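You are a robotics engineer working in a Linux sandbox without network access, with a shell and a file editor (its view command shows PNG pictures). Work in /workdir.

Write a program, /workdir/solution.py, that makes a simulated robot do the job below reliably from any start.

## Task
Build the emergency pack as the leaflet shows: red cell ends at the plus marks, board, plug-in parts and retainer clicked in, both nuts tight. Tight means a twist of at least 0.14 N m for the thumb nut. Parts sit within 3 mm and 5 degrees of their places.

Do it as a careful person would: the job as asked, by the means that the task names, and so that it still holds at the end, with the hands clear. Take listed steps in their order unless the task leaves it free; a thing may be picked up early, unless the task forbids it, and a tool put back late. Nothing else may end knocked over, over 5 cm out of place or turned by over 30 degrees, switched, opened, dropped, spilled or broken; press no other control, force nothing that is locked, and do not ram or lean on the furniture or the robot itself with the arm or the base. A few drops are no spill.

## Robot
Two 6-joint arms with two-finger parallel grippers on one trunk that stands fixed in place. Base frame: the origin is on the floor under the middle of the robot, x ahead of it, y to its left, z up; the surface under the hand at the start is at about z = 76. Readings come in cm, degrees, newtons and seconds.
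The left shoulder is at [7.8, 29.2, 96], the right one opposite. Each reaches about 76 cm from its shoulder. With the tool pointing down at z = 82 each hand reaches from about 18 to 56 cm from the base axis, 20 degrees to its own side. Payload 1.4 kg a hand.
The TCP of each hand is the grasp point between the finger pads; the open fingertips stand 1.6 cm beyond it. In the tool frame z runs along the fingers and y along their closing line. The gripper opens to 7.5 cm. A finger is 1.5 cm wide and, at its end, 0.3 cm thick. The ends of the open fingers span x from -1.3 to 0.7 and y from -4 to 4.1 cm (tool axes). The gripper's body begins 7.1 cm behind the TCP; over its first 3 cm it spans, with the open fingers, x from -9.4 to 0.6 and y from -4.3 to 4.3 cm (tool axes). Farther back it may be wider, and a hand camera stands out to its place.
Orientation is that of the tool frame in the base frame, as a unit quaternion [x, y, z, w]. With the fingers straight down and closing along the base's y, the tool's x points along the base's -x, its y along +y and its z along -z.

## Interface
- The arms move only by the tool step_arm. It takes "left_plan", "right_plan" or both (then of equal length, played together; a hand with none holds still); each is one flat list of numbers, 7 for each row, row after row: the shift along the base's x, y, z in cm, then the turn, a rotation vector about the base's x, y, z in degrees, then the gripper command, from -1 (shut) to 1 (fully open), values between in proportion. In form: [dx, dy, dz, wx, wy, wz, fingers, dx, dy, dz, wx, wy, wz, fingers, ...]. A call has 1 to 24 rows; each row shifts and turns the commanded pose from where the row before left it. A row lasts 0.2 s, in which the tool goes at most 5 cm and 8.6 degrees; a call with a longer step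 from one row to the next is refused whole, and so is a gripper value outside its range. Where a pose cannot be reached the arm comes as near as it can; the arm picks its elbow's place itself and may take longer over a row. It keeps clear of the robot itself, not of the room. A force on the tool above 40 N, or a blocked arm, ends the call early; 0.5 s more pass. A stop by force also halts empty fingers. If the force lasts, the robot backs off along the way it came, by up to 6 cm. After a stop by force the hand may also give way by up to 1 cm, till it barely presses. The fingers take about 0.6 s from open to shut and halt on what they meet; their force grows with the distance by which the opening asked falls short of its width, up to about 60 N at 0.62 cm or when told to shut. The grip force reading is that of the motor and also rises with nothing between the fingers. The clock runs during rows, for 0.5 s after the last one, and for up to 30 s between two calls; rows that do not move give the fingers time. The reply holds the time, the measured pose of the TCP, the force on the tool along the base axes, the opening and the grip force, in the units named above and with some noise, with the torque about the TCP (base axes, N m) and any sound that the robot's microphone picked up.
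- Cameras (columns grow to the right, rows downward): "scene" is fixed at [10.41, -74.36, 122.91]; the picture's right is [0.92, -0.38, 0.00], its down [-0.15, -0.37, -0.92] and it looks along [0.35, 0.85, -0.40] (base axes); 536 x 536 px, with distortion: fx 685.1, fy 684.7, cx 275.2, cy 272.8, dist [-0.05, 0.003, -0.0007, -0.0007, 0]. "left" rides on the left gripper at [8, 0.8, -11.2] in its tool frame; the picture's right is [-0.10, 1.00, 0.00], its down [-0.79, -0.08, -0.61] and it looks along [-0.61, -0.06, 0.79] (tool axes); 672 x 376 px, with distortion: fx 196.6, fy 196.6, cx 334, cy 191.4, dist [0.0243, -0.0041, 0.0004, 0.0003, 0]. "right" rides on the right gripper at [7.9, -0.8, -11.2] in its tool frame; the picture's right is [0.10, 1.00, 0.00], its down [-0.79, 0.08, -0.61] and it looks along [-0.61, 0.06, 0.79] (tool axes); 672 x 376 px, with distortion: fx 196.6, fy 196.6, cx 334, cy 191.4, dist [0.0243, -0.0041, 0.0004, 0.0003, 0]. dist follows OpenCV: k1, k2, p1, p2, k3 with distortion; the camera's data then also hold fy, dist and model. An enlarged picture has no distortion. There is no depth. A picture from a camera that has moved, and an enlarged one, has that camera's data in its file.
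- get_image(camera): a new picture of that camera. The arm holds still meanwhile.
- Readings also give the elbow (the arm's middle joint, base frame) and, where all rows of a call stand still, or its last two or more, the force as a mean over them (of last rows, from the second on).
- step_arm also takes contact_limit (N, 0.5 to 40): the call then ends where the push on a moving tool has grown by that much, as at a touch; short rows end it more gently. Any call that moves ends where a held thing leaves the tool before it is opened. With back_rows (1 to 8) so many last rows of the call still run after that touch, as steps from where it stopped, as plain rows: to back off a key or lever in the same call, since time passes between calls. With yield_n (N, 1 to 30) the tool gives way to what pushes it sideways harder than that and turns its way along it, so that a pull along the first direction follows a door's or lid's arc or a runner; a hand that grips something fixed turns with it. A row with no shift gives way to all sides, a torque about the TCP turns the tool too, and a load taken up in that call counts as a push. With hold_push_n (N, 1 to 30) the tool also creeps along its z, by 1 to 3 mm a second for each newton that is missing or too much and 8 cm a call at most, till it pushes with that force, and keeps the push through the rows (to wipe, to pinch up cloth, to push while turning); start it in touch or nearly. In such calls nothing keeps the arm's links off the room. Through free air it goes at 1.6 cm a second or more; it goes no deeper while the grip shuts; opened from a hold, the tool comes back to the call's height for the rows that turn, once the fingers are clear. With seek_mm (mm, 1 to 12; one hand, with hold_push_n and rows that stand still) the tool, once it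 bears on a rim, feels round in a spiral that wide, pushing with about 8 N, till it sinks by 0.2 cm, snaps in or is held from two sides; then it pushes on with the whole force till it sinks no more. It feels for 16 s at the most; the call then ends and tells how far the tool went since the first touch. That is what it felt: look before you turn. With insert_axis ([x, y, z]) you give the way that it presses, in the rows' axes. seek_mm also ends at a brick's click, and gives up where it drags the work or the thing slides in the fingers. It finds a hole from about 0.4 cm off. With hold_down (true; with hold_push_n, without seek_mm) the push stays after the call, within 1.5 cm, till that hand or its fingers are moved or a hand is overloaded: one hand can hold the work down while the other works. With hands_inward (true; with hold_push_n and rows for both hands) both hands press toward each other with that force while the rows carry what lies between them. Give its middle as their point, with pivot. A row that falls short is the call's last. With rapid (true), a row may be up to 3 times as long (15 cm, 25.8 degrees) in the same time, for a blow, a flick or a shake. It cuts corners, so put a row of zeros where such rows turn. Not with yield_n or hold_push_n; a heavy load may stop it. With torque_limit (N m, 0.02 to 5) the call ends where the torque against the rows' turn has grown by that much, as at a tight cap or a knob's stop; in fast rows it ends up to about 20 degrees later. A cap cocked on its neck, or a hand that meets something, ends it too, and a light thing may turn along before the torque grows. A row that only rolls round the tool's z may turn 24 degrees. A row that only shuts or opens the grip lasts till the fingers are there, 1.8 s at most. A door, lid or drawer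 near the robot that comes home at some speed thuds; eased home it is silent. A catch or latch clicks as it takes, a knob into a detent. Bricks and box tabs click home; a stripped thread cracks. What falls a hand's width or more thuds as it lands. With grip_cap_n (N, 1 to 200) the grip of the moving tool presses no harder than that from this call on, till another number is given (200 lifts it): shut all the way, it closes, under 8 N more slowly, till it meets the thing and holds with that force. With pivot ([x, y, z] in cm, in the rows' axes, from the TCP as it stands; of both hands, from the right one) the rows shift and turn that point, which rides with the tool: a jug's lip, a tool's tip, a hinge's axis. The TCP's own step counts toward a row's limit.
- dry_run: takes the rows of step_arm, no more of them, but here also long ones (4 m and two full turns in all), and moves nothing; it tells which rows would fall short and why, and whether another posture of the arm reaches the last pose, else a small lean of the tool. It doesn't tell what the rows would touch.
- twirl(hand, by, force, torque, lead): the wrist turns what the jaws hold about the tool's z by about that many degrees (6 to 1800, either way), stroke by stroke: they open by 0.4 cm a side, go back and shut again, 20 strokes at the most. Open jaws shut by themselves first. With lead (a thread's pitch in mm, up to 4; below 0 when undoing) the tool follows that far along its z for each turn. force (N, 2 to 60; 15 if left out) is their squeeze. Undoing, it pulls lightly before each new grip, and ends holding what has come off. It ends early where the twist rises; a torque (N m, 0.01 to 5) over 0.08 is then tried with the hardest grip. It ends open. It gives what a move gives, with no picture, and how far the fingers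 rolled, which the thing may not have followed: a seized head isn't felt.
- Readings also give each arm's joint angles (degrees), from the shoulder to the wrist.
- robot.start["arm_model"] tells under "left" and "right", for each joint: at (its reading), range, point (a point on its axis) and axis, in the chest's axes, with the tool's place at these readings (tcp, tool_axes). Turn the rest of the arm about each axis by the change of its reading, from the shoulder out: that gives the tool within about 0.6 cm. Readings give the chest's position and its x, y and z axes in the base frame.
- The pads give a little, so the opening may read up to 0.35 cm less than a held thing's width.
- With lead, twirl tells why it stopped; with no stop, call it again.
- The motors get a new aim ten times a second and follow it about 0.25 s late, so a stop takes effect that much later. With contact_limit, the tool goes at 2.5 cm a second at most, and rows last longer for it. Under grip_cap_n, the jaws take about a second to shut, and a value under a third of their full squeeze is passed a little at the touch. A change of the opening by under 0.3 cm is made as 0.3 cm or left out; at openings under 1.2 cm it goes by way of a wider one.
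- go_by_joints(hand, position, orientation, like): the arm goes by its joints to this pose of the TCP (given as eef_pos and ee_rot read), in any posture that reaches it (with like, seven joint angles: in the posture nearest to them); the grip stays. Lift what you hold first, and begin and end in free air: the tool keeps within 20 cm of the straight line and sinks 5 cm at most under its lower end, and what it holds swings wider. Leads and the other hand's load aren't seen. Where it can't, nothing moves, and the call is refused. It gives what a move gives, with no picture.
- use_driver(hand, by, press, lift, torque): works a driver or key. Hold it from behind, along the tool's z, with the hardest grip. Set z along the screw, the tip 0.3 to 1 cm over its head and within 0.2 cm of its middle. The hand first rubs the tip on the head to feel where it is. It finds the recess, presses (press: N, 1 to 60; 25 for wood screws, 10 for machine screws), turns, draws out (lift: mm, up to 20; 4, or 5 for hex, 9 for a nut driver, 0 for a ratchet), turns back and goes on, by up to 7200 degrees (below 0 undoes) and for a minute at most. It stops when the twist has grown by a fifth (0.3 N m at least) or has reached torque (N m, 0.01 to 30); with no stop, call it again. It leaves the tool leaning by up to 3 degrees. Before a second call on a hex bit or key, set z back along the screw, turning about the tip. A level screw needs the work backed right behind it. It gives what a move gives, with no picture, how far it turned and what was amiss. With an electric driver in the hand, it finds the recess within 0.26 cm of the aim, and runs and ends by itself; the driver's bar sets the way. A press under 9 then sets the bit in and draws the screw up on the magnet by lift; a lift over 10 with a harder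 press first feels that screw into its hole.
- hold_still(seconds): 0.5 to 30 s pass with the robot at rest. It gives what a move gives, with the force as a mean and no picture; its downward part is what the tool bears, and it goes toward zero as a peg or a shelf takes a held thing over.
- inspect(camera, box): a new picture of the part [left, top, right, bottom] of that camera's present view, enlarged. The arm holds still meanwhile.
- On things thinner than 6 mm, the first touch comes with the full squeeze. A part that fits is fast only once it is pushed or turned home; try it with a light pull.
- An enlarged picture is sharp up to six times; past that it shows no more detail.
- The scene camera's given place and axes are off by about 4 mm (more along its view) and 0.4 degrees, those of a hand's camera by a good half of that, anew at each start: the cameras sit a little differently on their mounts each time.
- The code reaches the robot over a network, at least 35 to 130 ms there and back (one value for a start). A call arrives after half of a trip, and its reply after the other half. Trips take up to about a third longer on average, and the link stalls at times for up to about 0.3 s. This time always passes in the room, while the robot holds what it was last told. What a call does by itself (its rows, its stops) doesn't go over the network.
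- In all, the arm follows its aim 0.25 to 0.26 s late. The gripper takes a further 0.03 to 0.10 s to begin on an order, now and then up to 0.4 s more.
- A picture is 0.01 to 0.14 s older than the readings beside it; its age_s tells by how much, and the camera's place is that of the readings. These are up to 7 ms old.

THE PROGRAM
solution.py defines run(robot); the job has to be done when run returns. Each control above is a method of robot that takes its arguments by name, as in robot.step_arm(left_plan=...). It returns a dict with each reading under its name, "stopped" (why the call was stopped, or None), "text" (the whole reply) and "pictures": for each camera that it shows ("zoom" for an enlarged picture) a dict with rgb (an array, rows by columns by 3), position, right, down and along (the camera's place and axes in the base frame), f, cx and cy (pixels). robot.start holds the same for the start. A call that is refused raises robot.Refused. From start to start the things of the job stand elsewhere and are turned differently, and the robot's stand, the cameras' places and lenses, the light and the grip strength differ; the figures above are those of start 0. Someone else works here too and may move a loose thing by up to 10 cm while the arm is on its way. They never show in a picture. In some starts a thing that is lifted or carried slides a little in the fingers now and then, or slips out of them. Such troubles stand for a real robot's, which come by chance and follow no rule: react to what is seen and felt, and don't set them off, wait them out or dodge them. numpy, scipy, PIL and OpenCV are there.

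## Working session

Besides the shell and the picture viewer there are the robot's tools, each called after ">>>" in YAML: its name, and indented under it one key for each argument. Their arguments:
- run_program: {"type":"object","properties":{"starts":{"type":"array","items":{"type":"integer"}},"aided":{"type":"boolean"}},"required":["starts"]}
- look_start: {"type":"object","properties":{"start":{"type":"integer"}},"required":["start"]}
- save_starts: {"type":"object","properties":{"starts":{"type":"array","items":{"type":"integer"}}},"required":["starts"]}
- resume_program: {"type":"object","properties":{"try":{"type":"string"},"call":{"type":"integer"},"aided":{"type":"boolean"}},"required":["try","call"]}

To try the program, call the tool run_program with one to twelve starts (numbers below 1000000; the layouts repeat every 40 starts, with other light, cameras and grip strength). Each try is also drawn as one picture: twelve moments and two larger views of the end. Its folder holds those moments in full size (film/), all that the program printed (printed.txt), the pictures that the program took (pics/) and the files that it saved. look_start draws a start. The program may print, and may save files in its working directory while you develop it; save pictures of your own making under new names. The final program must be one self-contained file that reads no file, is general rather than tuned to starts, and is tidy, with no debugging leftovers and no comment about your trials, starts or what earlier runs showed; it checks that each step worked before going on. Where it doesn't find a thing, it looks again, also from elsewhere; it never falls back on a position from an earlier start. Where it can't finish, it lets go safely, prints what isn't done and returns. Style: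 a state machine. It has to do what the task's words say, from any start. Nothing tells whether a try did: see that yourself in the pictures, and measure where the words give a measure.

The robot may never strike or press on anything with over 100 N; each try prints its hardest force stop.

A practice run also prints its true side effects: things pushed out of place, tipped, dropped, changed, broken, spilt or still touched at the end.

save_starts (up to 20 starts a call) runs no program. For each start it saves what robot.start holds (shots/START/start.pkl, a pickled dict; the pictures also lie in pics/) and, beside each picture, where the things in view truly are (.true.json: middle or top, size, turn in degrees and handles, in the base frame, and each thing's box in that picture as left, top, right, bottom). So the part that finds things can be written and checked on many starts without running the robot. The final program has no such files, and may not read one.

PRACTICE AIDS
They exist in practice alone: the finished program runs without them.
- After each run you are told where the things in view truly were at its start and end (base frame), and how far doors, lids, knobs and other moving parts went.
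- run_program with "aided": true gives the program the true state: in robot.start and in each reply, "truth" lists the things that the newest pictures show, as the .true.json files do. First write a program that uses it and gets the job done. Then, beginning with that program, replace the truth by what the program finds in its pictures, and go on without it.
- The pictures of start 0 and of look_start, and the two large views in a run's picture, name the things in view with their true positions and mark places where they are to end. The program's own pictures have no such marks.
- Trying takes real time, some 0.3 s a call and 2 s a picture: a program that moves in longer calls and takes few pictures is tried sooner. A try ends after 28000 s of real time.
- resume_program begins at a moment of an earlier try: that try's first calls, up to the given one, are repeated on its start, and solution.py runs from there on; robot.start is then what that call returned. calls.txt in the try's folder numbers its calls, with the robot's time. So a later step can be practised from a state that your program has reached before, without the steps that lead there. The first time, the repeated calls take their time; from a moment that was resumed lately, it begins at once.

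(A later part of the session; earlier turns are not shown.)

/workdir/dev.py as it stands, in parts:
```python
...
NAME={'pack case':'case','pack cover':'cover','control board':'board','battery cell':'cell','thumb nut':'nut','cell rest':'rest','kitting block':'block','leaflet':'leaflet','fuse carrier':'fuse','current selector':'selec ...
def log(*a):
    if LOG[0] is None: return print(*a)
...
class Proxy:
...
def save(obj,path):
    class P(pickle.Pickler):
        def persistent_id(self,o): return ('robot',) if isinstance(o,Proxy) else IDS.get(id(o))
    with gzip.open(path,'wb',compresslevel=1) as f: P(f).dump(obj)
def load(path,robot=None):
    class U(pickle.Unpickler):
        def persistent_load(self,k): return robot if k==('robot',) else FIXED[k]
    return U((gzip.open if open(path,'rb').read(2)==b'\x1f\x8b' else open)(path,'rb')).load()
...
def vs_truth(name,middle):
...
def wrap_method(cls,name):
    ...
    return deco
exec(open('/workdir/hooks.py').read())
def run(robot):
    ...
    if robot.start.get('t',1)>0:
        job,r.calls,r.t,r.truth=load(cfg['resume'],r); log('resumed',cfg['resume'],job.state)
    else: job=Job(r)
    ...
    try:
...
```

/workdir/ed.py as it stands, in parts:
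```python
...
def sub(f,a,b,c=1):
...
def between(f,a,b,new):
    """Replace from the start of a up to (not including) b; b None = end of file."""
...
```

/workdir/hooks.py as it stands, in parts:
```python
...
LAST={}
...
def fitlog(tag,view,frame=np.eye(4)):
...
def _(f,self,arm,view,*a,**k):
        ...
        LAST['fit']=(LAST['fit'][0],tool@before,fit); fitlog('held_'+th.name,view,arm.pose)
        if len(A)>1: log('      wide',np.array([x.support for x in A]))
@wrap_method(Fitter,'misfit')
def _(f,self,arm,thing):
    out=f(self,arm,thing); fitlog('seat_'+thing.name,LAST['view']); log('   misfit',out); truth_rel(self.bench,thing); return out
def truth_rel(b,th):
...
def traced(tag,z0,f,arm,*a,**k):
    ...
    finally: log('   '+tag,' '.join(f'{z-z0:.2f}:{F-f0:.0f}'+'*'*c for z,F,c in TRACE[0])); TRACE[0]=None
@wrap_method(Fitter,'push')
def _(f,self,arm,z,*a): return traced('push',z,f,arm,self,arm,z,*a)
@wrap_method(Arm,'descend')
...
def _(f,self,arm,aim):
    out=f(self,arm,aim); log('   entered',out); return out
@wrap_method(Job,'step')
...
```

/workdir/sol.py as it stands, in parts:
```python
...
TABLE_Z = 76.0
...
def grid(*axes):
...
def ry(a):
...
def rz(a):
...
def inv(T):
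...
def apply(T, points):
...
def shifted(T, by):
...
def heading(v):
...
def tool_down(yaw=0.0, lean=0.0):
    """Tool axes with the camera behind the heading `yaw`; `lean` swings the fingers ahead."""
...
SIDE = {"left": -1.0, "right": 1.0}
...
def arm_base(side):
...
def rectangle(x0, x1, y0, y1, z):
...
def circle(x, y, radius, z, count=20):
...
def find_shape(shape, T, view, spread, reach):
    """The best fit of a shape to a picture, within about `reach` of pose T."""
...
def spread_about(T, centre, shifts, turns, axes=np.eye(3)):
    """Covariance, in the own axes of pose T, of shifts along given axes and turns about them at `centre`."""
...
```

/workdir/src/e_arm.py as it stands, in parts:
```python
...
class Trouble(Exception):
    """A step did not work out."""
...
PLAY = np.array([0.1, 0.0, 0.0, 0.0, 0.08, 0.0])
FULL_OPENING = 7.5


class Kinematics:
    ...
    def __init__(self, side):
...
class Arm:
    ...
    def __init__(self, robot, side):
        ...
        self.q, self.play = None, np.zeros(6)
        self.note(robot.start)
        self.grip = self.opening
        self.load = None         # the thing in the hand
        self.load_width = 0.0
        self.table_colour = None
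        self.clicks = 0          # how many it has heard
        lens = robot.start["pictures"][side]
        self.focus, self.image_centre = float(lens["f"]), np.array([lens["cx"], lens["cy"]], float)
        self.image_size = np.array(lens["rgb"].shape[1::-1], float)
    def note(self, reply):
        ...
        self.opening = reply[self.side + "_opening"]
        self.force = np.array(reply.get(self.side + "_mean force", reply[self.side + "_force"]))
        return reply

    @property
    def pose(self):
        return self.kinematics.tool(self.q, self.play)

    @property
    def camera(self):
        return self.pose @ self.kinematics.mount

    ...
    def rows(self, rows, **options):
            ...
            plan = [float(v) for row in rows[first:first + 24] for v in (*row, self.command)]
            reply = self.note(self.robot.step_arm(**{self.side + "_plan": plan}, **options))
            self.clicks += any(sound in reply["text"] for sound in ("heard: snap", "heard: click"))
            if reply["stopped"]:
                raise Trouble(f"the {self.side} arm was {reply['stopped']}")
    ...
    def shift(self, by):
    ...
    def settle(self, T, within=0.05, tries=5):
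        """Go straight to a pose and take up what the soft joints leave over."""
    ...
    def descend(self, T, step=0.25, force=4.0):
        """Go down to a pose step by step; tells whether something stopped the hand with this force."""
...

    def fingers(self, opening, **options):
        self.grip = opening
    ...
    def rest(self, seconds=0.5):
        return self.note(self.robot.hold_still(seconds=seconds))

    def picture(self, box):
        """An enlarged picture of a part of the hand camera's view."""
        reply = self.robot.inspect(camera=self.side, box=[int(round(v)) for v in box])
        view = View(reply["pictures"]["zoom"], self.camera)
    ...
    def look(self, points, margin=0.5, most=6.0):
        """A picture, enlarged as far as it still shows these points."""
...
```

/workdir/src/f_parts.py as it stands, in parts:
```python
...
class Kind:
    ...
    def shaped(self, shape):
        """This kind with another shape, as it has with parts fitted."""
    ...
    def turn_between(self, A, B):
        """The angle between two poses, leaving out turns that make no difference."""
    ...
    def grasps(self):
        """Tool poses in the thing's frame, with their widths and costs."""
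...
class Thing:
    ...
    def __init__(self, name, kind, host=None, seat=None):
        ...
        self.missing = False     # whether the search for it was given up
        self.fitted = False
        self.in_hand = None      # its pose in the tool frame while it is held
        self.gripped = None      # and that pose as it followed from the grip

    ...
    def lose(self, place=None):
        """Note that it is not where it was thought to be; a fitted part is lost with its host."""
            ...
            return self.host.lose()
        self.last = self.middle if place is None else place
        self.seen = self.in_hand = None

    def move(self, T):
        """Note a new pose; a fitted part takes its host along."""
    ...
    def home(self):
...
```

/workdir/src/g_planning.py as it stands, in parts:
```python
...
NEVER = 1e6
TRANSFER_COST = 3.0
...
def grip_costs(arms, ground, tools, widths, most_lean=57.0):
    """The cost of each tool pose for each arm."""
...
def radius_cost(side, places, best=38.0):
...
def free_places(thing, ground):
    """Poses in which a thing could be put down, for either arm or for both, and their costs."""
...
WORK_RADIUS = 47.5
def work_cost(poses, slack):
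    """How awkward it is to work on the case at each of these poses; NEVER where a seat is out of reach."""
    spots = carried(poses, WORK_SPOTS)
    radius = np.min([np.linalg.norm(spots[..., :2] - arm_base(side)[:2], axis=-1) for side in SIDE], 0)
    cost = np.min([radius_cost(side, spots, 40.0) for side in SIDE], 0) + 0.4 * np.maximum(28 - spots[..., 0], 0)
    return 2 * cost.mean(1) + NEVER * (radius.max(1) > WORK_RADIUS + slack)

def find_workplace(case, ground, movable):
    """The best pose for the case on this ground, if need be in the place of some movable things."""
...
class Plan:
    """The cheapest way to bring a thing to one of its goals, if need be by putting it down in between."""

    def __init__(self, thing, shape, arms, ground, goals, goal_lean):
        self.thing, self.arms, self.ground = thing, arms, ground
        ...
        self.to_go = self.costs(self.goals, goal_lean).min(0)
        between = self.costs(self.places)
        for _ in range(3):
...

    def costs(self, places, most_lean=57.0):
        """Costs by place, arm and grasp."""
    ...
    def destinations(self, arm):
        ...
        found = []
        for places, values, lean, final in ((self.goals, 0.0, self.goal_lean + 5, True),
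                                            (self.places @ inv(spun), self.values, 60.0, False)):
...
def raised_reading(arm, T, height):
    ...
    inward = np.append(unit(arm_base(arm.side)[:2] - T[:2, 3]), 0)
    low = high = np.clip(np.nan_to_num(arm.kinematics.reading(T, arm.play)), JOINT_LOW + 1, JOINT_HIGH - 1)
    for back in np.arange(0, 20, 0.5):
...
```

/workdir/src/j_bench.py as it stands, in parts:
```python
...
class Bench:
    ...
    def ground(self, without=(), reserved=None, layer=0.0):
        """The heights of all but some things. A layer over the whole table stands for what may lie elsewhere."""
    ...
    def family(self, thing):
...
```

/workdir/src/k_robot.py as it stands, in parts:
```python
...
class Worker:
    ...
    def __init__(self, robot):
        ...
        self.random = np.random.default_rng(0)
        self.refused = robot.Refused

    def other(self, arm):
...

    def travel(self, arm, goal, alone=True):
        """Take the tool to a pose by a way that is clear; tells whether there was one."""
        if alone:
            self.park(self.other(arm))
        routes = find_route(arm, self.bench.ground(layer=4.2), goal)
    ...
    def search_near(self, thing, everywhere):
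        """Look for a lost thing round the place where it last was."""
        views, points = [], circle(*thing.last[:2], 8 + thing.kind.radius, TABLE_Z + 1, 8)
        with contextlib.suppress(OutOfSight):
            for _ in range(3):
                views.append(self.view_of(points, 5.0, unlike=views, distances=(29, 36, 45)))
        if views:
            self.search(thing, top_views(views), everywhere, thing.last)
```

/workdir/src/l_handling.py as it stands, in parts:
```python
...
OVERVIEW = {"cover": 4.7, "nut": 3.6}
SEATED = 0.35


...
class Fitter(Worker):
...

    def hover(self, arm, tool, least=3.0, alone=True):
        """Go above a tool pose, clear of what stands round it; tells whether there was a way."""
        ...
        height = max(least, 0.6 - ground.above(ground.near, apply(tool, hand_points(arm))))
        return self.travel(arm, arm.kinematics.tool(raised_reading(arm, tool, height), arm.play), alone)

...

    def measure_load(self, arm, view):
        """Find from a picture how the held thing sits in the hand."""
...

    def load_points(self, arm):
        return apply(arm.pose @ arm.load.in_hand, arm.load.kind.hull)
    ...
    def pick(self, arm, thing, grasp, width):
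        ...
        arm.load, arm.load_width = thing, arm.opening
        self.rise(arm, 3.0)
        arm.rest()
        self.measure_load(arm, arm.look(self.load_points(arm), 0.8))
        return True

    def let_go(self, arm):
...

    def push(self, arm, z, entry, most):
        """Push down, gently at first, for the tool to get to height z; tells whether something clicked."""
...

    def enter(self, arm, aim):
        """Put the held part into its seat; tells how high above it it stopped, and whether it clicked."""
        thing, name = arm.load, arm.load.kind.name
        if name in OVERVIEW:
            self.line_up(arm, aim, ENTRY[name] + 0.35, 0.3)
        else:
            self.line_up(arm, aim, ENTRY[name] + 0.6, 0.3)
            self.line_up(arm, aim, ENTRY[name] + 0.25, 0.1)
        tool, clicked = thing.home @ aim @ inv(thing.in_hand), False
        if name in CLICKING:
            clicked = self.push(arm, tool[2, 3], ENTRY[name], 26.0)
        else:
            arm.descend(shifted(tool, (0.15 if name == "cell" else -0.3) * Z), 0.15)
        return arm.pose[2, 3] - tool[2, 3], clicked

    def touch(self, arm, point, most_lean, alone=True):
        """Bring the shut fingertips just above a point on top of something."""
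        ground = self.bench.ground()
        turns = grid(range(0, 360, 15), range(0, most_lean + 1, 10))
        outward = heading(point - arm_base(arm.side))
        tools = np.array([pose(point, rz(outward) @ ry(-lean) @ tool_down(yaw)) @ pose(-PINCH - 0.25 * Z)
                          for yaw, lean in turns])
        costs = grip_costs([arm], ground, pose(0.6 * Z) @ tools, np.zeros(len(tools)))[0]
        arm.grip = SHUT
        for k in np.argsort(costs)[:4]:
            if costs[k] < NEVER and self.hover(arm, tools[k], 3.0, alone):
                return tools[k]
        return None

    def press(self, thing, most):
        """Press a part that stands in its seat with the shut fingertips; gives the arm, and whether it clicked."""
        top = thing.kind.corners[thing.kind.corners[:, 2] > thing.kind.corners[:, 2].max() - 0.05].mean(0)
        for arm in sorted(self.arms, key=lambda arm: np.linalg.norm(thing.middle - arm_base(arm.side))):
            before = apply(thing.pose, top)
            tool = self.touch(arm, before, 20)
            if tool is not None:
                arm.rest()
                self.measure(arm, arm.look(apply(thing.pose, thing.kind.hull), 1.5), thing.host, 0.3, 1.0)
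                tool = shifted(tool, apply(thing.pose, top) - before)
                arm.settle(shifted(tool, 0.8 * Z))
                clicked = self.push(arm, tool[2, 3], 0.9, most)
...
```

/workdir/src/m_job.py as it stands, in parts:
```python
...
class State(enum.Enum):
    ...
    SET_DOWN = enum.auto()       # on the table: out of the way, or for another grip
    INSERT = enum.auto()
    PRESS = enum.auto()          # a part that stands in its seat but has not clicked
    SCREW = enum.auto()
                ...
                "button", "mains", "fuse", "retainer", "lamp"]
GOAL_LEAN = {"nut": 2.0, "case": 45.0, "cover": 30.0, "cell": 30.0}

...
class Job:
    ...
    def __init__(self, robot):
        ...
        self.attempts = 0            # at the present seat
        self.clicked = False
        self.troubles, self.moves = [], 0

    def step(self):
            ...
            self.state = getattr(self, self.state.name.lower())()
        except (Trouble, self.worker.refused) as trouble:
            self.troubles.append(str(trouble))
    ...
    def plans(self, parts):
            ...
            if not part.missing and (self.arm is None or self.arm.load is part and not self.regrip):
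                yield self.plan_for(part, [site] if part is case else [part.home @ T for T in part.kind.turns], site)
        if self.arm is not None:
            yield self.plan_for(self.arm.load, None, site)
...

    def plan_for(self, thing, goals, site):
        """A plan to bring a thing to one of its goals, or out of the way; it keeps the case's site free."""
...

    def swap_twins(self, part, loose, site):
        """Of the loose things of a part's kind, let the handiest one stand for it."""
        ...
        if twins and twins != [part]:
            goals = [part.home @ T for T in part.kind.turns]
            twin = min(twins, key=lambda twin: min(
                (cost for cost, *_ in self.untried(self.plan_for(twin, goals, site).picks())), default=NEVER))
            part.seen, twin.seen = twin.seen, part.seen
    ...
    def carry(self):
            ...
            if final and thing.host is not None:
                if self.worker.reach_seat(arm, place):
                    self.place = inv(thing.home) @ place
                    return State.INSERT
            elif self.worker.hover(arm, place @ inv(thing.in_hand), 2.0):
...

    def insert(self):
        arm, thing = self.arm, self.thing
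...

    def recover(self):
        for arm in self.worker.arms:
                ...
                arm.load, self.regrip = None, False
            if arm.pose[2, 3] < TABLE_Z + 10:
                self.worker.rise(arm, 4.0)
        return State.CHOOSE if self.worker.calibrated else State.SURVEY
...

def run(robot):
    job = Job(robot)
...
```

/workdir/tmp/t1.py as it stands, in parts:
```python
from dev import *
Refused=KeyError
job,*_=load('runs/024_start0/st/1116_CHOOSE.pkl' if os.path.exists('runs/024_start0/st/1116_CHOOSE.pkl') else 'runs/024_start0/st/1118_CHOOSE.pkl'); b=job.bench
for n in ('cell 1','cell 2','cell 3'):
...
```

```bash
cd /workdir && cat > tmp/e.py <<'EOF'
from ed import *
# arm
sub('e_arm.py','''        self.note(robot.start)
        self.grip''','''        self.clicks = 0          # how many it has heard
        self.note(robot.start)
        self.grip''')
sub('e_arm.py','''        self.table_colour = None
        self.clicks = 0          # how many it has heard
''','''        self.steadying = False   # whether it holds the work down
        self.table_colour = None
''')
sub('e_arm.py','''        self.force = np.array(reply.get(self.side + "_mean force", reply[self.side + "_force"]))
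        return reply
''','''        self.force = np.array(reply.get(self.side + "_mean force", reply[self.side + "_force"]))
        self.clicks += any(sound in reply.get("text", "") for sound in ("heard: snap", "heard: click"))
        return reply

    def call(self, control, **arguments):
        try:
            return getattr(self.robot, control)(**arguments)
        except self.robot.Refused as refusal:
            raise Trouble(f"the robot refused: {refusal}") from refusal
''')
sub('e_arm.py','''self.robot.step_arm(**{self.side + "_plan": plan}, **options))
            self.clicks += any(sound in reply["text"] for sound in ("heard: snap", "heard: click"))
''','''self.call("step_arm", **{self.side + "_plan": plan}, **options))
''')
sub('e_arm.py','self.robot.hold_still(seconds=seconds)','self.call("hold_still", seconds=seconds)')
sub('e_arm.py','self.robot.inspect(camera=self.side,','self.call("inspect", camera=self.side,')
sub('e_arm.py','''    def fingers(self''','''    def push(self, z, entry, most):
        """Push down for the tool to get to height z, gently while above `entry`; it ends at a click."""
        free, clicks = self.force[2], self.clicks
        for _ in range(50):
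            left, force = self.pose[2, 3] - z, self.force[2] - free
            if self.clicks > clicks or force > np.interp(left, [SEATED, entry], [most, min(most, 8)]) or left < -0.7:
                break
            self.shift(-Z * (0.25 if force > 12 else 0.15))
        return self.force[2] - free

    def ease(self, force):
        """Take back a push of this force."""
        free = self.force[2] - force
        for _ in range(8):
            if self.force[2] - free > 2.5:
                self.shift(Z * (self.force[2] - free) / 25)

    def fingers(self''')
sub('e_arm.py','FULL_OPENING = 7.5\n','FULL_OPENING = 7.5\nSEATED = 0.35                # a part that is no higher than this above its seat has found it\n')
sub('k_robot.py','        self.refused = robot.Refused\n','')
sub('k_robot.py','def travel(self, arm, goal, alone=True):','def travel(self, arm, goal, alone=True):')
sub('k_robot.py','        if alone:\n','        if alone and not self.other(arm).steadying:\n')
sub('k_robot.py','''        views, points = [], circle(*thing.last[:2], 8 + thing.kind.radius, TABLE_Z + 1, 8)
        with contextlib.suppress(OutOfSight):
            for _ in range(3):
''','''        views, points = [], circle(*thing.last[:2], 8 + thing.kind.radius, TABLE_Z + 1, 8)
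        with contextlib.suppress(OutOfSight):
            if self.examine(thing.last, [thing]):
                return
            for _ in range(3):
''')
sub('f_parts.py','''        self.last = self.middle if place is None else place
''','''        self.last = self.middle if place is None else np.append(place[:2], TABLE_Z + 1)
''')
f='l_handling.py'
sub(f,'SEATED = 0.35\n','CELL_DROP = 0.25             # a cell is let go this far above its seat, to keep the fingers off the sockets\n')
sub(f,'def hover(self, arm, tool, least=3.0, alone=True):','def hover(self, arm, tool, least=3.0):')
sub(f,'arm.play), alone)','arm.play))')
between(f,'    def measure_load(','    def load_points','''    def measure_load(self, arm, view, doubt=0.04, slide=0.3):
        """Find from a picture how the held thing sits in the hand, where it may have slid downward."""
        thing, tool = arm.load, view.camera @ inv(arm.kinematics.mount)
        shape, pinch = self.bench.assembly(thing), apply(tool, PINCH)
        self.bench.screen(view, apply(tool @ thing.gripped, thing.kind.hull), [])

        def fit_near(pitch, doubt, slide, reach):
            T = tool @ pose(PINCH, ry(pitch)) @ pose(-PINCH) @ thing.gripped
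            spread = spread_about(T, pinch, [doubt, 0.04, 0.04], [1.0, 5.0, 1.5], tool[:3, :3])
            spread[:3, :3] += slide ** 2 * np.outer(T[2, :3], T[2, :3])
            spread[5, 5] += 16 * (thing.kind.name == "button")
            return find_shape(shape, T, view, spread, reach)

        fit = fit_near(0, doubt, slide, 0.4)
        if fit.support < SHOWN + 0.08:
            wide = max((fit_near(pitch, 0.2, 0.8, 1.2) for pitch in (0, -12, 12, -25, 25)), key=lambda f: f.support)
            if wide.support > max(fit.support, SHOWN) + 0.1:
                fit, thing.gripped = wide, inv(tool) @ wide.pose
        if fit.support < SHOWN:
            raise BadGrip(f"the {thing.name} does not show in the hand")
        thing.in_hand = inv(tool) @ fit.pose

''')
sub(f,'''        self.rise(arm, 3.0)
        arm.rest()
        self.measure_load(arm, arm.look(self.load_points(arm), 0.8))
        return True
''','''        self.measure_load(arm, arm.look(self.load_points(arm), 0.8), 0.15, 0.04)
        thing.gripped = thing.in_hand
        self.rise(arm, 3.0)
        return True
''')
between(f,'    def push(self',None,'''    def enter(self, arm, aim):
        """Put the held part into its seat; tells how high above it it stopped."""
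        thing, name = arm.load, arm.load.kind.name
        if name in OVERVIEW:
            self.line_up(arm, aim, ENTRY[name] + 0.35, 0.3)
        else:
            self.line_up(arm, aim, ENTRY[name] + 0.6, 0.3)
            self.line_up(arm, aim, ENTRY[name] + 0.25, 0.1)
        tool = thing.home @ aim @ inv(thing.in_hand)
        if name in CLICKING:
            arm.ease(arm.push(tool[2, 3], ENTRY[name], 26.0))
        else:
            arm.descend(shifted(tool, (CELL_DROP - 0.1 if name == "cell" else -0.3) * Z), 0.15)
        return arm.pose[2, 3] - tool[2, 3]

    def touch(self, arm, host, spot, most_lean):
        """Bring the shut fingertips just above a spot on a thing; gives the tool's height at the touch, or None."""
        point = apply(host.pose, spot)
        outward = rz(heading(point - arm_base(arm.side)))
        tools = np.array([pose(point, outward @ ry(-lean) @ tool_down(yaw)) @ pose(-PINCH - 0.25 * Z)
                          for yaw, lean in grid(range(0, 360, 15), range(0, most_lean + 1, 10))])
        costs = grip_costs([arm], self.bench.ground(), pose(0.6 * Z) @ tools, np.zeros(len(tools)))[0]
        arm.grip = SHUT
        for k in np.argsort(costs)[:12:3]:
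            if costs[k] < NEVER and self.hover(arm, tools[k]):
                arm.rest()
                self.measure(arm, arm.look(point + circle(0, 0, 1, 0, 4), 3.0), host, 0.3, 1.0)
                tool = shifted(tools[k], apply(host.pose, spot) - point)
                arm.settle(shifted(tool, 0.8 * Z))
                return tool[2, 3]
        return None

    def press(self, thing):
        """Press a part that stands in its seat with the shut fingertips; gives the arm that did it."""
        corners = thing.kind.corners
        top = apply(thing.seat, corners[corners[:, 2] > corners[:, 2].max() - 0.05].mean(0))
        for arm in sorted(self.arms, key=lambda arm: np.linalg.norm(thing.middle - arm_base(arm.side))):
            z = self.touch(arm, thing.host, top, 20)
            if z is not None:
                arm.ease(arm.push(z, 0.9, 32.0))
                self.rise(arm, 3.0)
                return arm
        raise Trouble(f"no hand can press the {thing.name}")

    def steady(self, arm, nut):
        """Hold the cover down at the end away from a nut."""
        z = self.touch(arm, self.bench.case, [-9.4 * np.sign(nut.seat[0, 3]), 0, 3.9], 50)
        if z is None or arm.push(z, 0.9, 10.0) < 5:
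            raise Trouble("no hand can hold the pack down")
        arm.steadying = True

    def find_in_seat(self, arm, thing):
        """Look at a part that should be in its seat; gives its pose, or None if it doesn't show there."""
        arm.rest()
        view = arm.look(apply(thing.pose, thing.kind.hull), 1.5)
        self.measure(arm, view, thing.host, 0.2, 1.0)
        self.bench.screen(view, apply(thing.pose, thing.kind.hull), [thing])
        spread = spread_about(thing.pose, thing.middle, [0.06, 0.06, 0.4], [2.0, 2.0, 2.0])
        fit = find_shape(thing.kind.shape, thing.pose, view, spread, 0.5)
        return fit.pose if fit.support > SHOWN else None
''')
f='m_job.py'
sub(f,'except (Trouble, self.worker.refused) as trouble:','except Trouble as trouble:')
sub(f,'''                yield self.plan_for(part, [site] if part is case else [part.home @ T for T in part.kind.turns], site)
''','''                yield self.plan_for(part, part, site)
''')
sub(f,'''            goals = [part.home @ T for T in part.kind.turns]
''','')
sub(f,'self.plan_for(twin, goals, site)','self.plan_for(twin, part, site)')
between(f,'    def plan_for(','    def swap_twins','''    def plan_for(self, thing, part, site):
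        """A plan to bring a thing where this part belongs, or with no part out of the way of the case's site."""
        bench, arms = self.bench, self.worker.arms
        reserved = None if thing is bench.case else apply(site, rectangle(-15.5, 15.5, -4.4, 4.4, 0))
        plan = Plan(thing, bench.assembly(thing), arms, bench.ground(bench.family(thing), reserved))
        if part is bench.case:
            plan.aim_at([site], 45.0, arms)
        elif part is not None:
            name, leftmost = part.kind.name, part.home[1, 3] > site[1, 3]
            plan.aim_at([pose(CELL_DROP * (name == "cell") * Z) @ part.home @ turn for turn in part.kind.turns],
                        GOAL_LEAN.get(name, 20.0), [arms[not leftmost]] if name == "nut" else arms)
        return plan

''')
sub(f,'"nut": 2.0, "case": 45.0,','"nut": 2.0,')
sub(f,'''                if self.worker.reach_seat(arm, place):
                    self.place = inv(thing.home) @ place
''','''                if thing.kind.name == "nut" and not self.worker.other(arm).steadying:
                    return State.STEADY
                if self.worker.reach_seat(arm, place):
                    self.place = pose(rotation=(inv(thing.home) @ place)[:3, :3])
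''')
sub(f,'''    INSERT = enum.auto()
''','''    STEADY = enum.auto()         # the other hand holds the pack down for a nut
    INSERT = enum.auto()
''')
between(f,'    def insert(self','    def recover','''    def steady(self):
        self.worker.steady(self.worker.other(self.arm), self.thing)
        return State.CARRY

    def insert(self):
        arm, thing = self.arm, self.thing
        if self.attempts == len(FEELERS):
            raise BadGrip(f"the {thing.name} does not go in")
        x, y, turn = FEELERS[self.attempts]
        self.attempts, clicks = self.attempts + 1, arm.clicks
        left = self.worker.enter(arm, pose([x, y, 0], rz(math.degrees(turn / thing.kind.reach))) @ self.place)
        thing.fast = arm.clicks > clicks and thing.kind.name in CLICKING
        if thing.kind.name == "nut":
            return State.SCREW
        if left > SEATED and not thing.fast:
            self.worker.rise(arm, OVERVIEW.get(thing.kind.name, 3.0) - left)
            return State.CARRY
        self.worker.let_go(arm)
        thing.seat, thing.fitted = thing.seat @ self.place, True
        self.attempts = 0
        self.worker.rise(arm, 3.0)
        return State.CHECK

    def check(self):
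        thing = self.thing
        T = self.worker.find_in_seat(self.arm, thing)
        if thing.fast:
            return State.CHOOSE
        off = NEVER if T is None else np.linalg.norm(apply(T, thing.kind.centre) - thing.middle)
        if off > SEATED or thing.kind.turn_between(T, thing.pose) > 4.5:
            thing.unfit()
            raise Trouble(f"the {thing.name} is not in its seat")
        return State.PRESS if thing.kind.name in CLICKING and self.attempts < 2 else State.CHOOSE

    def press(self):
        self.attempts, clicks = self.attempts + 1, [arm.clicks for arm in self.worker.arms]
        self.arm = self.worker.press(self.thing)
        self.thing.fast = clicks != [arm.clicks for arm in self.worker.arms]
        return State.CHECK

    def screw(self):
        raise NotImplementedError

''')
sub(f,'        self.clicked = False\n','')
sub(f,'''            if arm.pose[2, 3] < TABLE_Z + 10:
''','''            arm.steadying = False
            if arm.pose[2, 3] < TABLE_Z + 10:
''')
sub('f_parts.py','''        self.fitted = False
''','''        self.fitted = False
        self.fast = False        # whether it has clicked in or is tight
''')
sub('f_parts.py','''    def move(self''','''    def unfit(self):
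        """Note that it is not in its seat after all."""
        self.seen, self.fitted = self.home, False
        self.lose()

    def move(self''')
f='g_planning.py'
between(f,'    def __init__(self, thing, shape','        between = ','''    def __init__(self, thing, shape, arms, ground):
        self.thing, self.arms, self.ground = thing, arms, ground
        self.grasps, self.widths, self.grasp_costs = thing.kind.shaped(shape).grasps()
        self.places, self.values = free_places(thing, ground)
        self.between = self.costs(self.places)
        self.to_go = (self.between + self.values[:, None, None]).min(0, initial=NEVER)
        self.goals, self.goal_lean, self.goal_arms = np.empty((0, 4, 4)), 0.0, []

    def aim_at(self, goals, lean, arms):
        """Set the goals, for some arms and with the tool leaning that much at most; else any free place will do."""
        self.goals, self.goal_lean, self.goal_arms = np.array(goals), lean, arms
        self.to_go = self.costs(self.goals, lean).min(0) + [[NEVER * (arm not in arms)] for arm in self.arms]
''')
between(f,'        between = self.costs','    def costs(','''        place_costs = self.values + TRANSFER_COST
        for _ in range(3):
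            self.values = place_costs + (self.between + self.to_go + self.grasp_costs).min((1, 2), initial=NEVER)
            self.to_go = np.minimum(self.to_go, (self.between + self.values[:, None, None]).min(0, initial=NEVER))

''')
sub(f,'((self.goals, 0.0, self.goal_lean + 5, True),','((self.goals, NEVER * (arm not in self.goal_arms), self.goal_lean + 5, True),')
between(f,'    radius = np.min([np.linalg.norm(spots','def find_workplace','''    radii = [np.linalg.norm(spots[..., :2] - arm_base(side)[:2], axis=-1) for side in SIDE]
    leftmost, every = np.where(poses[:, 1, 0] > 0, -1, 0), np.arange(len(poses))
    farthest = np.max([np.min(radii, 0).max(1), radii[0][every, leftmost], radii[1][every, -1 - leftmost]], 0)
    cost = np.min([radius_cost(side, spots, 40.0) for side in SIDE], 0) + 0.4 * np.maximum(28 - spots[..., 0], 0)
    return 2 * cost.mean(1) + NEVER * (farthest > WORK_RADIUS + slack)


''')
sub(f,'NEVER where a seat is out of reach."""','''NEVER where a seat is out of reach.

    Each post has to be in reach of the arm on its side, since the other one holds the pack for the nut.
    """''')
h='/workdir/hooks.py'
sub(h,'''@wrap_method(Fitter,'misfit')
def _(f,self,arm,thing):
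    out=f(self,arm,thing); fitlog('seat_'+thing.name,LAST['view']); log('   misfit',out); truth_rel''','''@wrap_method(Fitter,'find_in_seat')
def _(f,self,arm,thing):
    out=f(self,arm,thing); fitlog('seat_'+thing.name,LAST['view']); truth_rel''')
sub(h,'''@wrap_method(Fitter,'push')
def _(f,self,arm,z,*a): return traced('push',z,f,arm,self,arm,z,*a)''','''@wrap_method(Arm,'push')
def _(f,self,z,*a): return traced('push',z,f,self,self,z,*a)''')
sub(h,"log('   entered',out)","log(f'   entered {out:.2f}')")
sub(h,'''        if len(A)>1: log('      wide',np.array([x.support for x in A]))''','''        if len(A)>1: log('      wide',np.array([x.support for x in A]))
        if ROBOT[0] and ROBOT[0].truth: log('      held',vs_truth(th.name,apply(tool@th.in_hand,th.kind.centre)))''')
sub('/workdir/dev.py',"return ('robot',) if isinstance(o,Proxy)","return ('robot',) if isinstance(o,Proxy)")
sub('/workdir/dev.py',"def log(*a):","Refused=KeyError\ndef log(*a):")
sub('/workdir/dev.py',"        def persistent_load(self,k)","        def find_class(self,m,n): return KeyError if n=='Refused' else super().find_class(m,n)\n        def persistent_load(self,k)")
sub('/workdir/dev.py',"log('resumed',cfg['resume'],job.state)","log('resumed',cfg['resume'],job.state); upgrade(job,r)")
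sub('/workdir/dev.py',"def run(robot):",'''def upgrade(job,r):
    """Give an old pickled state the attributes that were added since."""
    class S: start=pickle.load(open('/workdir/shots/0/start.pkl','rb')); Refused=KeyError
    new=Job(S)
    for a,b in [(job,new),(job.worker,new.worker),(job.bench,new.bench),*zip(job.worker.arms,new.worker.arms),*zip(job.bench.things.values(),new.bench.things.values())]:
        for k,v in vars(b).items(): a.__dict__.setdefault(k,v)
    job.worker.__dict__.pop('refused',None)
def run(robot):''')
EOF
PYTHONPATH=. python3 tmp/e.py && python3 build.py && echo "{'stop':['SCREW'],'limit':1500,'resume':'/workdir/runs/024_start0/st/0360_CHOOSE.pkl'}" > cfg.txt && python3 -c "import dev"; sed -n 358,363p runs/024_start0/calls.txt | cut -c1-100
```

```text
2598 lines
358 424.6 s step_arm
359 425.8 s hold_still
360 425.9 s inspect
361 429.2 s dry_run
362 433.4 s step_arm
363 433.6 s dry_run
```

>>> resume_program:
  try: "024_start0"
  call: 360
  aided: true

```text
start 0: the program ran to its end; ended at 1667 s after 1172 calls; force stops 0; side effects: em cover is still touched; em nut0 is still touched; picture: runs/025_start0/film.png
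truly, at the start (base frame, cm): pack case middle [39.2, 5.8, 78.5], turned -90.0 degrees; battery cell middle [28.8, -13.8, 77.0], turned -136.0 degrees; battery cell middle [32.8, -20.2, 77.3], turned 76.0 degrees; battery cell middle [47.4, -28.1, 76.7], turned -54.0 degrees; pack cover middle [23.3, 9.3, 77.3], turned 94.0 degrees; control board middle [51.4, -9.4, 77.0], turned 81.0 degrees; fuse carrier middle [46.2, 42.2, 77.1], turned -42.0 degrees; current selector middle [24.9, 32.3, 76.6], turned 60.0 degrees; test button middle [51.8, 4.7, 76.5], turned -12.0 degrees; lamp terminal middle [30.6, 19.8, 76.5], turned -35.0 degrees; mains terminal middle [29.5, 31.7, 76.5], turned -156.0 degrees; cell retainer middle [38.3, 32.8, 77.5], turned 163.0 degrees; thumb nut middle [31.4, -0.1, 76.6], turned -91.0 degrees; thumb nut middle [22.3, -11.1, 76.6], turned -122.0 degrees; cell rest middle [29.9, -22.1, 76.8], turned -81.0 degrees; kitting block middle [43.8, 35.4, 76.6], turned -117.0 degrees
truly, at the end (base frame, cm): pack case middle [39.2, 6.1, 78.5], turned -89.0 degrees; battery cell middle [39.2, 16.4, 77.2], turned -89.0 degrees; battery cell middle [39.1, 10.9, 77.2], turned -89.0 degrees; battery cell middle [39.1, 13.7, 77.2], turned -89.0 degrees; pack cover middle [39.2, 6.0, 78.7], turned -89.0 degrees; control board middle [39.3, 1.7, 77.7], turned -89.0 degrees; fuse carrier middle [39.2, 7.5, 77.9], turned 90.0 degrees; current selector middle [39.2, 5.3, 77.9], turned -89.0 degrees; test button middle [39.3, -0.3, 78.6], turned 90.0 degrees; lamp terminal middle [39.3, -2.3, 77.9], turned 91.0 degrees; mains terminal middle [39.3, -4.3, 77.9], turned 90.0 degrees; cell retainer middle [39.1, 13.6, 77.8], turned 91.0 degrees; thumb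 nut middle [39.4, -6.8, 81.7], turned -151.0 degrees; thumb nut middle [22.3, -11.1, 76.6], turned -122.0 degrees; cell rest middle [29.9, -22.0, 76.8], turned -81.0 degrees; kitting block middle [43.8, 35.4, 76.6], turned -117.0 degrees
```

```bash
cd /workdir && grep -E "TROUBLE|push|entered|truth in|seat_|INSERT|STEADY|PRESS|wide|END|heard" runs/025_start0/log.txt | cut -c1-200; sed -n '/PICK cover/,$p' runs/025_start0/log.txt | cut -c1-200 | grep -v -E "^\[.*(CHOOSE|CARRY)"
```

```text
[427] t=507 cpu=10 INSERT selector
   #451 step_arm {} F [0.2, -1.1, 16.6] o 1.29 z 79.45 | heard: snap
   push 0.94:-1 0.73:-0 0.66:1 0.49:-0 0.27:-0 0.17:3 0.10:8 0.08:8 0.05:10 0.02:11 -0.00:11 -0.05:15 -0.14:16*
   entered 0.07
    14 seat_selector s0.79 n104 sw0.000 moved [-0.   -0.01  0.04] [-0.8  0.2  0. ]
   truth in case selector [ 0.8  -0.01  1.9 ] want [ 0.8 -0.   1.9] yaw -1.0 tilt 0 case [39.2, 5.9, 78.5] -89.0
[505] t=593 cpu=18 INSERT fuse
   #532 step_arm {} F [0.5, -1.9, 19.2] o 2.59 z 79.39 | heard: snap
   push 0.91:1 0.83:0 0.59:0 0.52:2 0.34:0 0.22:1 0.12:4 0.09:6 0.06:8 0.01:10 -0.04:14 -0.07:16 -0.20:19*
   entered 0.02
    25 seat_fuse s0.81 n142 sw0.001 moved [ 0.   -0.    0.04] [-0.3 -0.1 -0.4]
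   truth in case fuse [-1.4   0.02  1.9 ] want [-1.4 -0.   1.9] yaw 179.0 tilt 0 case [39.2, 5.9, 78.5] -89.0
[605] t=704 cpu=31 INSERT mains
   #632 step_arm {} F [1.6, -0.9, 14.8] o 2.2 z 79.53 | heard: snap
   push 0.74:0 0.70:0 0.57:2 0.42:1 0.21:0 0.17:3 0.15:6 0.11:5 0.09:8 0.05:10 0.00:12 -0.03:14 -0.15:15*
   entered 0.07
    39 seat_mains s0.76 n132 sw-0.021 moved [ 0.01 -0.03 -0.01] [-1.1  0.2 -0.3]
   truth in case mains [10.4  -0.08  1.9 ] want [10.4  0.   1.9] yaw 179.0 tilt 0 case [39.2, 5.9, 78.5] -89.0
      wide [0.51 0.88 0.71 0.74 0.42 0.57]
  TROUBLE the lamp has slid in the hand
  TROUBLE the lamp is not where it was
      wide [0.59 0.74 0.59 0.53 0.41 0.56]
[759] t=884 cpu=53 INSERT lamp
   #787 step_arm {} F [1.4, -1.0, 14.8] o 1.68 z 79.59 | heard: snap
   push 0.79:1 0.69:1 0.58:1 0.31:2 0.19:1 0.08:2 -0.06:3 -0.10:3 -0.19:6 -0.22:8 -0.24:7 -0.28:10 -0.32:13 -0.42:15*
   entered -0.20
    60 seat_lamp s0.84 n115 sw-0.013 moved [ 0.01 -0.02  0.02] [-1.3 -0.2 -0. ]
   truth in case lamp [ 8.4  -0.05  1.9 ] want [8.4 0.  1.9] yaw 179.0 tilt 0 case [39.2, 5.9, 78.5] -89.0
[871] t=1003 cpu=67 INSERT button
   push 0.76:1 0.69:0 0.64:5 0.60:6 0.58:8 0.56:10 0.52:10 0.48:13 0.46:15 0.41:20 0.38:19 0.32:23 0.21:26
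   entered 0.68
[903] t=1030 cpu=68 INSERT button
   push 0.87:1 0.75:-0 0.65:3 0.61:2 0.59:7 0.56:7 0.56:10 0.51:10 0.49:14 0.45:16 0.40:19 0.35:20 0.30:23 0.15:26 0.10:28
   entered 0.67
[938] t=1061 cpu=70 INSERT button
   push 0.89:-1 0.86:2 0.83:5 0.80:4 0.74:8 0.72:7 0.70:10
   entered 0.78
[961] t=1080 cpu=71 INSERT button
   push 0.77:0 0.76:1 0.68:3 0.65:6 0.63:7 0.58:6 0.55:12 0.54:12 0.53:12 0.50:16 0.42:20 0.36:23 0.30:24 0.21:26 0.10:30
   entered 0.67
[993] t=1108 cpu=73 INSERT button
   push 0.86:2 0.86:3 0.82:4 0.76:6 0.75:8
   entered 0.88
[1014] t=1126 cpu=74 INSERT button
   push 0.79:1 0.80:1 0.77:3 0.75:5 0.69:6 0.55:8 0.55:9 0.49:13 0.45:15 0.36:18 0.31:22 0.27:24 0.19:25 0.09:27
   entered 0.61
[1049] t=1155 cpu=76 INSERT button
   push 0.69:-1 0.71:-1 0.66:3 0.62:4 0.58:8 0.55:9 0.53:10 0.51:10 0.52:12 0.47:14 0.42:18 0.34:21 0.29:23 0.25:24 0.14:28
   entered 0.61
[1082] t=1184 cpu=77 INSERT button
   push 0.75:-1 0.74:1 0.69:6 0.66:3 0.61:4 0.61:8 0.57:8 0.54:11 0.52:13 0.50:15 0.42:19 0.36:22 0.35:23 0.19:26
   entered 0.68
[1117] t=1214 cpu=79 INSERT button
  TROUBLE the button does not go in
[1153] t=1262 cpu=85 INSERT button
   #1176 step_arm {} F [-0.5, 1.1, 6.0] o 0.94 z 80.32 | heard: snap
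   push 0.79:-0 0.76:1 0.64:0 0.45:1 0.31:1 0.22:2 0.17:5 0.16:6 0.03:6*
   entered 0.13
    109 seat_button s0.84 n143 sw0.018 moved [0.   0.03 0.08] [-0.2  0.   0. ]
   truth in case button [ 6.4  -0.01  2.6 ] want [6.4 0.  2.6] yaw 179.0 tilt 0 case [39.2, 6.0, 78.5] -89.0
[1200] t=1307 cpu=90 INSERT cell 1
   entered 0.14
    117 seat_cell 1 s0.83 n135 sw-0.022 moved [0.07 0.02 0.04] [ 0.3 -0.6  0.1]
   truth in case cell 1 [-10.3    0.08   1.2 ] want [-10.3    0.01   1.11] yaw 0.0 tilt 1 case [39.3, 6.1, 78.5] -89.0
[1271] t=1384 cpu=96 INSERT cell 2
   entered 0.17
    128 seat_cell 2 s0.80 n129 sw-0.001 moved [ 0.    0.02 -0.08] [ 0.2 -1.2 -0.1]
   truth in case cell 2 [-7.6  -0.07  1.2 ] want [-7.5   0.01  1.11] yaw 0.0 tilt 8 case [39.3, 6.1, 78.5] -89.0
[1339] t=1456 cpu=102 INSERT cell 3
   entered 0.18
    139 seat_cell 3 s0.86 n128 sw0.034 moved [-0.08  0.05 -0.06] [0.9 0.4 0. ]
   truth in case cell 3 [-4.8  -0.12  1.2 ] want [-4.7   0.01  1.11] yaw 0.0 tilt 9 case [39.3, 6.1, 78.5] -89.0
[1406] t=1531 cpu=109 INSERT retainer
   #1432 step_arm {} F [2.1, -1.2, 15.5] o 3.5 z 80.02 | heard: snap
   push 0.80:-1 0.68:-0 0.49:-0 0.36:-1 0.20:-1 0.05:1 0.01:5 -0.00:4 -0.05:7 -0.05:8 -0.11:12 -0.22:14*
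   entered -0.07
    150 seat_retainer s0.77 n380 sw-0.008 moved [ 0.02  0.   -0.03] [0.6 1.1 0.3]
   truth in case retainer [-7.5   0.13  1.8 ] want [-7.5  -0.    1.65] yaw 180.0 tilt 0 case [39.2, 6.1, 78.5] -89.0
[1455] t=1586 cpu=115 INSERT cover
   entered 0.10
    156 seat_cover s0.99 n146 sw-0.000 moved [ 0.01 -0.01  0.03] [-0.2 -0.9 -0. ]
   truth in case cover [ 0.1 -0.1  2.7] want [0.  0.  2.6] yaw 0.0 tilt 0 case [39.3, 6.1, 78.5] -89.0
[1495] t=1629 cpu=120 STEADY nut 1
   push 0.66:1 0.52:0 0.39:1 0.14:-0 0.05:1 0.03:4 0.01:7 -0.03:9 -0.08:12
[1517] t=1654 cpu=121 INSERT nut 1
   entered 0.91
END calls 1532 t=1667 cpu=122 real=1469
[1438] t=1559 cpu=113 PICK cover
  pick left cover [24.42  9.33 77.3 ] width 5.80 lean/y (10, 4) q [ 62.  46.  90.  53.  94. -24.]
    151 cover s0.99 n153 sw0.001 moved [0.02 0.02 0.03] [-0.1  0.2 -0. ]
   descend 1.94:0 1.49:-1 1.11:-0 0.47:-1 0.06:0 -0.06:-1
    152 held_cover s0.99 n116 sw0.001 moved [-0.04 -0.01 -0.01] [ 0.9 -0.  -0. ]
      held err [1.07 0.02 0.03] (true yaw 94.0 tilt 0)
   -> True opening 5.74
  hover left [33.28 14.18 79.38] lean/y (10, -180) q [ 17.  20. 130.  27.  80. 108.]
[1455] t=1586 cpu=115 INSERT cover
    153 held_cover s0.99 n114 sw-0.000 moved [ 0.   -0.01 -0.01] [0.4 0.  0.1]
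      held err [ 1.03 -0.04 -0.05] (true yaw -90.0 tilt 1)
    154 case s0.69 n470 sw0.000 moved [-0.04 -0.01  0.01] [-0.1 -0.  -0. ]
   descend 1.91:2 1.82:1 1.65:2 1.50:1 1.32:2 1.17:2 1.00:2 0.95:2 0.76:1 0.65:2 0.50:1 0.38:2 0.30:6 0.40:0
   entered 0.10
[1479] t=1608 cpu=115 CHECK cover
    155 case s0.99 n83 sw0.001 moved [ 0.01 -0.09  0.04] [-0.1 -0.1  0. ]
    156 seat_cover s0.99 n146 sw-0.000 moved [ 0.01 -0.01  0.03] [-0.2 -0.9 -0. ]
   truth in case cover [ 0.1 -0.1  2.7] want [0.  0.  2.6] yaw 0.0 tilt 0 case [39.3, 6.1, 78.5] -89.0
[1481] t=1610 cpu=119 PICK nut 1
  pick right nut 1 [32.49 -0.2  76.65] width 2.16 lean/y (0, 150) q [ 50.  49.  82.  49.  90. -10.]
    157 nut 1 s0.69 n146 sw-0.008 moved [ 0.05  0.03 -0.02] [ 0.2 -0.1  0. ]
   descend 1.05:0 0.53:1 -0.09:1
    158 held_nut 1 s0.64 n117 sw-0.019 moved [-0.09 -0.01  0.01] [ 0.1 -1.3 -0. ]
      held err [ 0.99 -0.01 -0.07] (true yaw -91.0 tilt 0)
   -> True opening 2.06
[1495] t=1629 cpu=120 STEADY nut 1
    159 case s0.75 n146 sw-0.001 moved [ 0.06  0.06 -0.05] [-0.1  0.1  0. ]
   push 0.66:1 0.52:0 0.39:1 0.14:-0 0.05:1 0.03:4 0.01:7 -0.03:9 -0.08:12
  hover right [40.38 -6.77 81.72] lean/y (1, 90) q [31. 48. 74. 58. 90. 30.]
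[1517] t=1654 cpu=121 INSERT nut 1
    160 held_nut 1 s0.71 n83 sw-0.016 moved [-0.01  0.   -0.01] [-0.1 -0.2 -0. ]
      held err [ 1.05 -0.26 -0.06] (true yaw -150.0 tilt 2)
    161 case s0.85 n86 sw0.005 moved [-0.03 -0.2   0.1 ] [-0.6  0.3 -0.2]
   descend 1.63:0 1.54:-0 1.43:-1 1.30:-2 1.22:-0 1.11:3 1.08:8 1.21:-2
   entered 0.91
[1532] t=1667 cpu=122 SCREW nut 1
END calls 1532 t=1667 cpu=122 real=1469
```

```bash
cd /workdir && d=runs/025_start0/dbg; sed -n '/PICK lamp/,/INSERT button/p' runs/025_start0/log.txt | cut -c1-170 | grep -v -E "^\[.*(CHOOSE|CARRY)|descend|view|push|board"; python3 mont.py tmp/m.jpg 3 0.9 $d/160*jpg $d/161*jpg $d/154*jpg $d/067*jpg $d/069*jpg $d/070*jpg
```

```text
[639] t=733 cpu=34 PICK lamp
  pick left lamp [31.68 19.76 76.55] width 1.80 lean/y (0, 55) q [ 24.  27. 122.  31.  90. -12.]
    40 lamp s0.69 n171 sw-0.002 moved [-0.08 -0.01 -0.01] [-0.   0.  -0.3]
    41 held_lamp s0.72 n155 sw-0.001 moved [ 0.01  0.02 -0.  ] [-0.  -0.4 -0.2]
      held err [1.1  0.   0.04] (true yaw 55.0 tilt 90)
   -> True opening 1.68
  hover left [30.02 43.76 77.85] lean/y (0, 180) q [-37.  24. 126.  30.  90.  53.]
[653] t=751 cpu=35 SET_DOWN lamp
    42 held_lamp s0.71 n162 sw-0.028 moved [-0.01  0.02 -0.02] [ 0.2 -2.4  0.1]
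      held err [ 1.1  -0.17 -0.02] (true yaw 133.0 tilt 90)
[665] t=762 cpu=37 PICK lamp
  pick left lamp [30.05 43.98 76.55] width 1.80 lean/y (50, 180) q [ -6.  19. 145.   9. 140.  80.]
    43 lamp s0.76 n144 sw-0.015 moved [-0.14 -0.02 -0.11] [0.1 0.1 0.5]
    44 held_lamp s0.76 n68 sw-0.028 moved [-0.03  0.01  0.01] [-0.   0.3  0.5]
      held err [ 1.12 -0.22 -0.14] (true yaw 14.0 tilt 90)
   -> True opening 1.68
  hover left [29.98 42.99 78.5 ] lean/y (40, 0) q [  2.  29. 143.  11. 130. -86.]
  hover left [30.02 45.01 78.5 ] lean/y (40, -180) q [-50.  53.  93.  66.  66.  33.]
[681] t=784 cpu=39 SET_DOWN lamp
    45 held_lamp s0.88 n56 sw-0.023 moved [-0.66 -0.01  1.  ] [-0.  -2.2  0. ]
      wide [0.51 0.88 0.71 0.74 0.42 0.57]
      held err [ 1.19 -0.23 -1.15] (true yaw 90.0 tilt 0)
  TROUBLE the lamp has slid in the hand
[683] t=785 cpu=40 RECOVER lamp
  hover left [29.99 42.74 79.64] lean/y (42, 0) q [  4.  27. 142.  14. 132. -84.]
[689] t=799 cpu=42 SET_DOWN lamp
    46 held_lamp s0.94 n58 sw-0.011 moved [-0.01  0.    0.02] [ 0.1 -0.2 -0.2]
      held err [ 1.19  0.01 -1.27] (true yaw -90.0 tilt 3)
[699] t=808 cpu=44 PICK lamp
  pick left lamp [29.98 44.03 77.  ] width 1.80 lean/y (5, -180) q [-35.  20. 128.  29.  94.  55.]
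    47 lamp s0.30 n138 sw0.004 moved [0.05 0.21 0.03] [-0.1  0.  -2.9]
  TROUBLE the lamp is not where it was
[704] t=818 cpu=44 RECOVER lamp
[707] t=823 cpu=45 LOCATE lamp
  examine [29.98 44.03 77.  ] ['lamp']
  found lamp [30.04 45.63 76.55] up [-1. -0.  0.] yaw x/y 137 176 err [ 1.14 -0.27  0.05] (true yaw -93.0 tilt 90)
[715] t=831 cpu=47 LOCATE lamp
[715] t=831 cpu=49 PICK lamp
  pick left lamp [30.04 45.63 76.55] width 1.80 lean/y (35, 176) q [-50.  54.  90.  66.  70.  31.]
    50 lamp s0.74 n146 sw-0.013 moved [ 0.02  0.1  -0.02] [-0.2  0.  -0.5]
    51 held_lamp s0.81 n113 sw0.006 moved [-0.1   0.01  0.  ] [ 0.2 -0.6 -0.3]
      held err [ 1.18 -0.09 -0.03] (true yaw -27.0 tilt 90)
   -> True opening 1.68
  hover left [30.02 42.83 78.19] lean/y (55, -180) q [ -4.  20. 144.  10. 144.  82.]
[730] t=851 cpu=50 SET_DOWN lamp
    52 held_lamp s0.83 n114 sw-0.000 moved [0.01 0.   0.  ] [-0.1  0.4  0.2]
      held err [ 1.18 -0.17 -0.14] (true yaw -90.0 tilt 0)
[742] t=862 cpu=52 PICK lamp
  pick left lamp [30.03 44.29 77.  ] width 1.80 lean/y (5, -180) q [-36.  20. 128.  29.  94.  54.]
    53 lamp s0.63 n134 sw-0.019 moved [-0.05  0.   -0.04] [ 0.1  0.1 -0.2]
    54 held_lamp s0.74 n95 sw-0.027 moved [-0.23  0.05  0.31] [-0.6  3.5  0.7]
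      wide [0.59 0.74 0.59 0.53 0.41 0.56]
      held err [ 1.1   0.06 -0.33] (true yaw -91.0 tilt 1)
   -> True opening 1.68
  hover left [40.32 -2.3  79.92] lean/y (8, 1) q [ 45.  55.  64.  55.  84. -44.]
[759] t=884 cpu=53 INSERT lamp
    55 held_lamp s0.84 n76 sw-0.029 moved [ 0.   -0.06  0.01] [0.5 0.4 0.3]
      held err [ 1.13 -0.23 -0.32] (true yaw 91.0 tilt 3)
    57 held_lamp s0.87 n80 sw-0.033 moved [-0.    0.07  0.01] [-0.6  0.1 -0.4]
      held err [ 1.11 -0.35 -0.33] (true yaw 91.0 tilt 3)
   #787 step_arm {} F [1.4, -1.0, 14.8] o 1.68 z 79.59 | heard: snap
   entered -0.20
[792] t=913 cpu=55 CHECK lamp
    60 seat_lamp s0.84 n115 sw-0.013 moved [ 0.01 -0.02  0.02] [-1.3 -0.2 -0. ]
   truth in case lamp [ 8.4  -0.05  1.9 ] want [8.4 0.  1.9] yaw 179.0 tilt 0 case [39.2, 5.9, 78.5] -89.0
[794] t=914 cpu=57 PICK button
  pick left button [52.89  4.57 76.55] width 1.10 lean/y (15, 78) q [29. 66. 48. 52. 94. 16.]
    61 button s0.85 n162 sw-0.008 moved [-0.12  0.   -0.05] [ 0.3  0.4 -0.1]
    62 held_button s0.90 n133 sw-0.007 moved [0.03 0.02 0.01] [ 2.9  0.1 -0.7]
      held err [ 0.94 -0.15 -0.02] (true yaw 80.0 tilt 90)
   -> True opening 0.94
  hover left [30.02 41.45 77.77] lean/y (15, -180) q [-25.  16. 137.  20. 104.  64.]
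[811] t=936 cpu=59 SET_DOWN button
    63 held_button s0.87 n135 sw-0.012 moved [-0.01 -0.    0.01] [ 1.  -0.1 -0.3]
      held err [ 1.17 -0.23 -0.02] (true yaw -176.0 tilt 90)
[825] t=948 cpu=61 PICK button
  pick left button [29.95 42.04 76.55] width 1.10 lean/y (50, -180) q [ -2.  20. 143.  15. 140.  88.]
    64 button s0.89 n162 sw-0.007 moved [ 0.08 -0.06 -0.1 ] [-0.4 -0.6 -0.1]
    65 held_button s0.83 n98 sw-0.004 moved [-0.06  0.03 -0.  ] [-0.2  1.6 -0.3]
      held err [ 1.16 -0.29 -0.12] (true yaw 7.0 tilt 89)
   -> True opening 0.94
  hover left [29.98 42.98 79.22] lean/y (38, 0) q [  2.  26. 143.  13. 128. -87.]
  hover left [30.02 45.02 79.22] lean/y (38, 180) q [-50.  51.  95.  66.  66.  33.]
[839] t=968 cpu=63 SET_DOWN button
    66 held_button s0.97 n95 sw-0.002 moved [ 0.   -0.    0.01] [-0.   0.2 -0. ]
      held err [ 1.25 -0.22  0.06] (true yaw 76.0 tilt 1)
[854] t=981 cpu=66 PICK button
  pick left button [30.12 43.64 77.7 ] width 1.10 lean/y (0, -176) q [-37.  21. 126.  33.  90.  56.]
    67 button s0.82 n156 sw-0.003 moved [-0.03 -0.07 -0.02] [-0.3  0.1 -1.4]
    68 held_button s0.69 n91 sw-0.009 moved [0.01 0.02 0.01] [-0.1  0.1  2.8]
      held err [ 1.17 -0.14 -0.03] (true yaw 77.0 tilt 0)
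   -> True opening 0.94
  hover left [40.34 -0.74 80.15] lean/y (0, 3) q [ 45.  59.  57.  64.  90. -42.]
[871] t=1003 cpu=67 INSERT button
```

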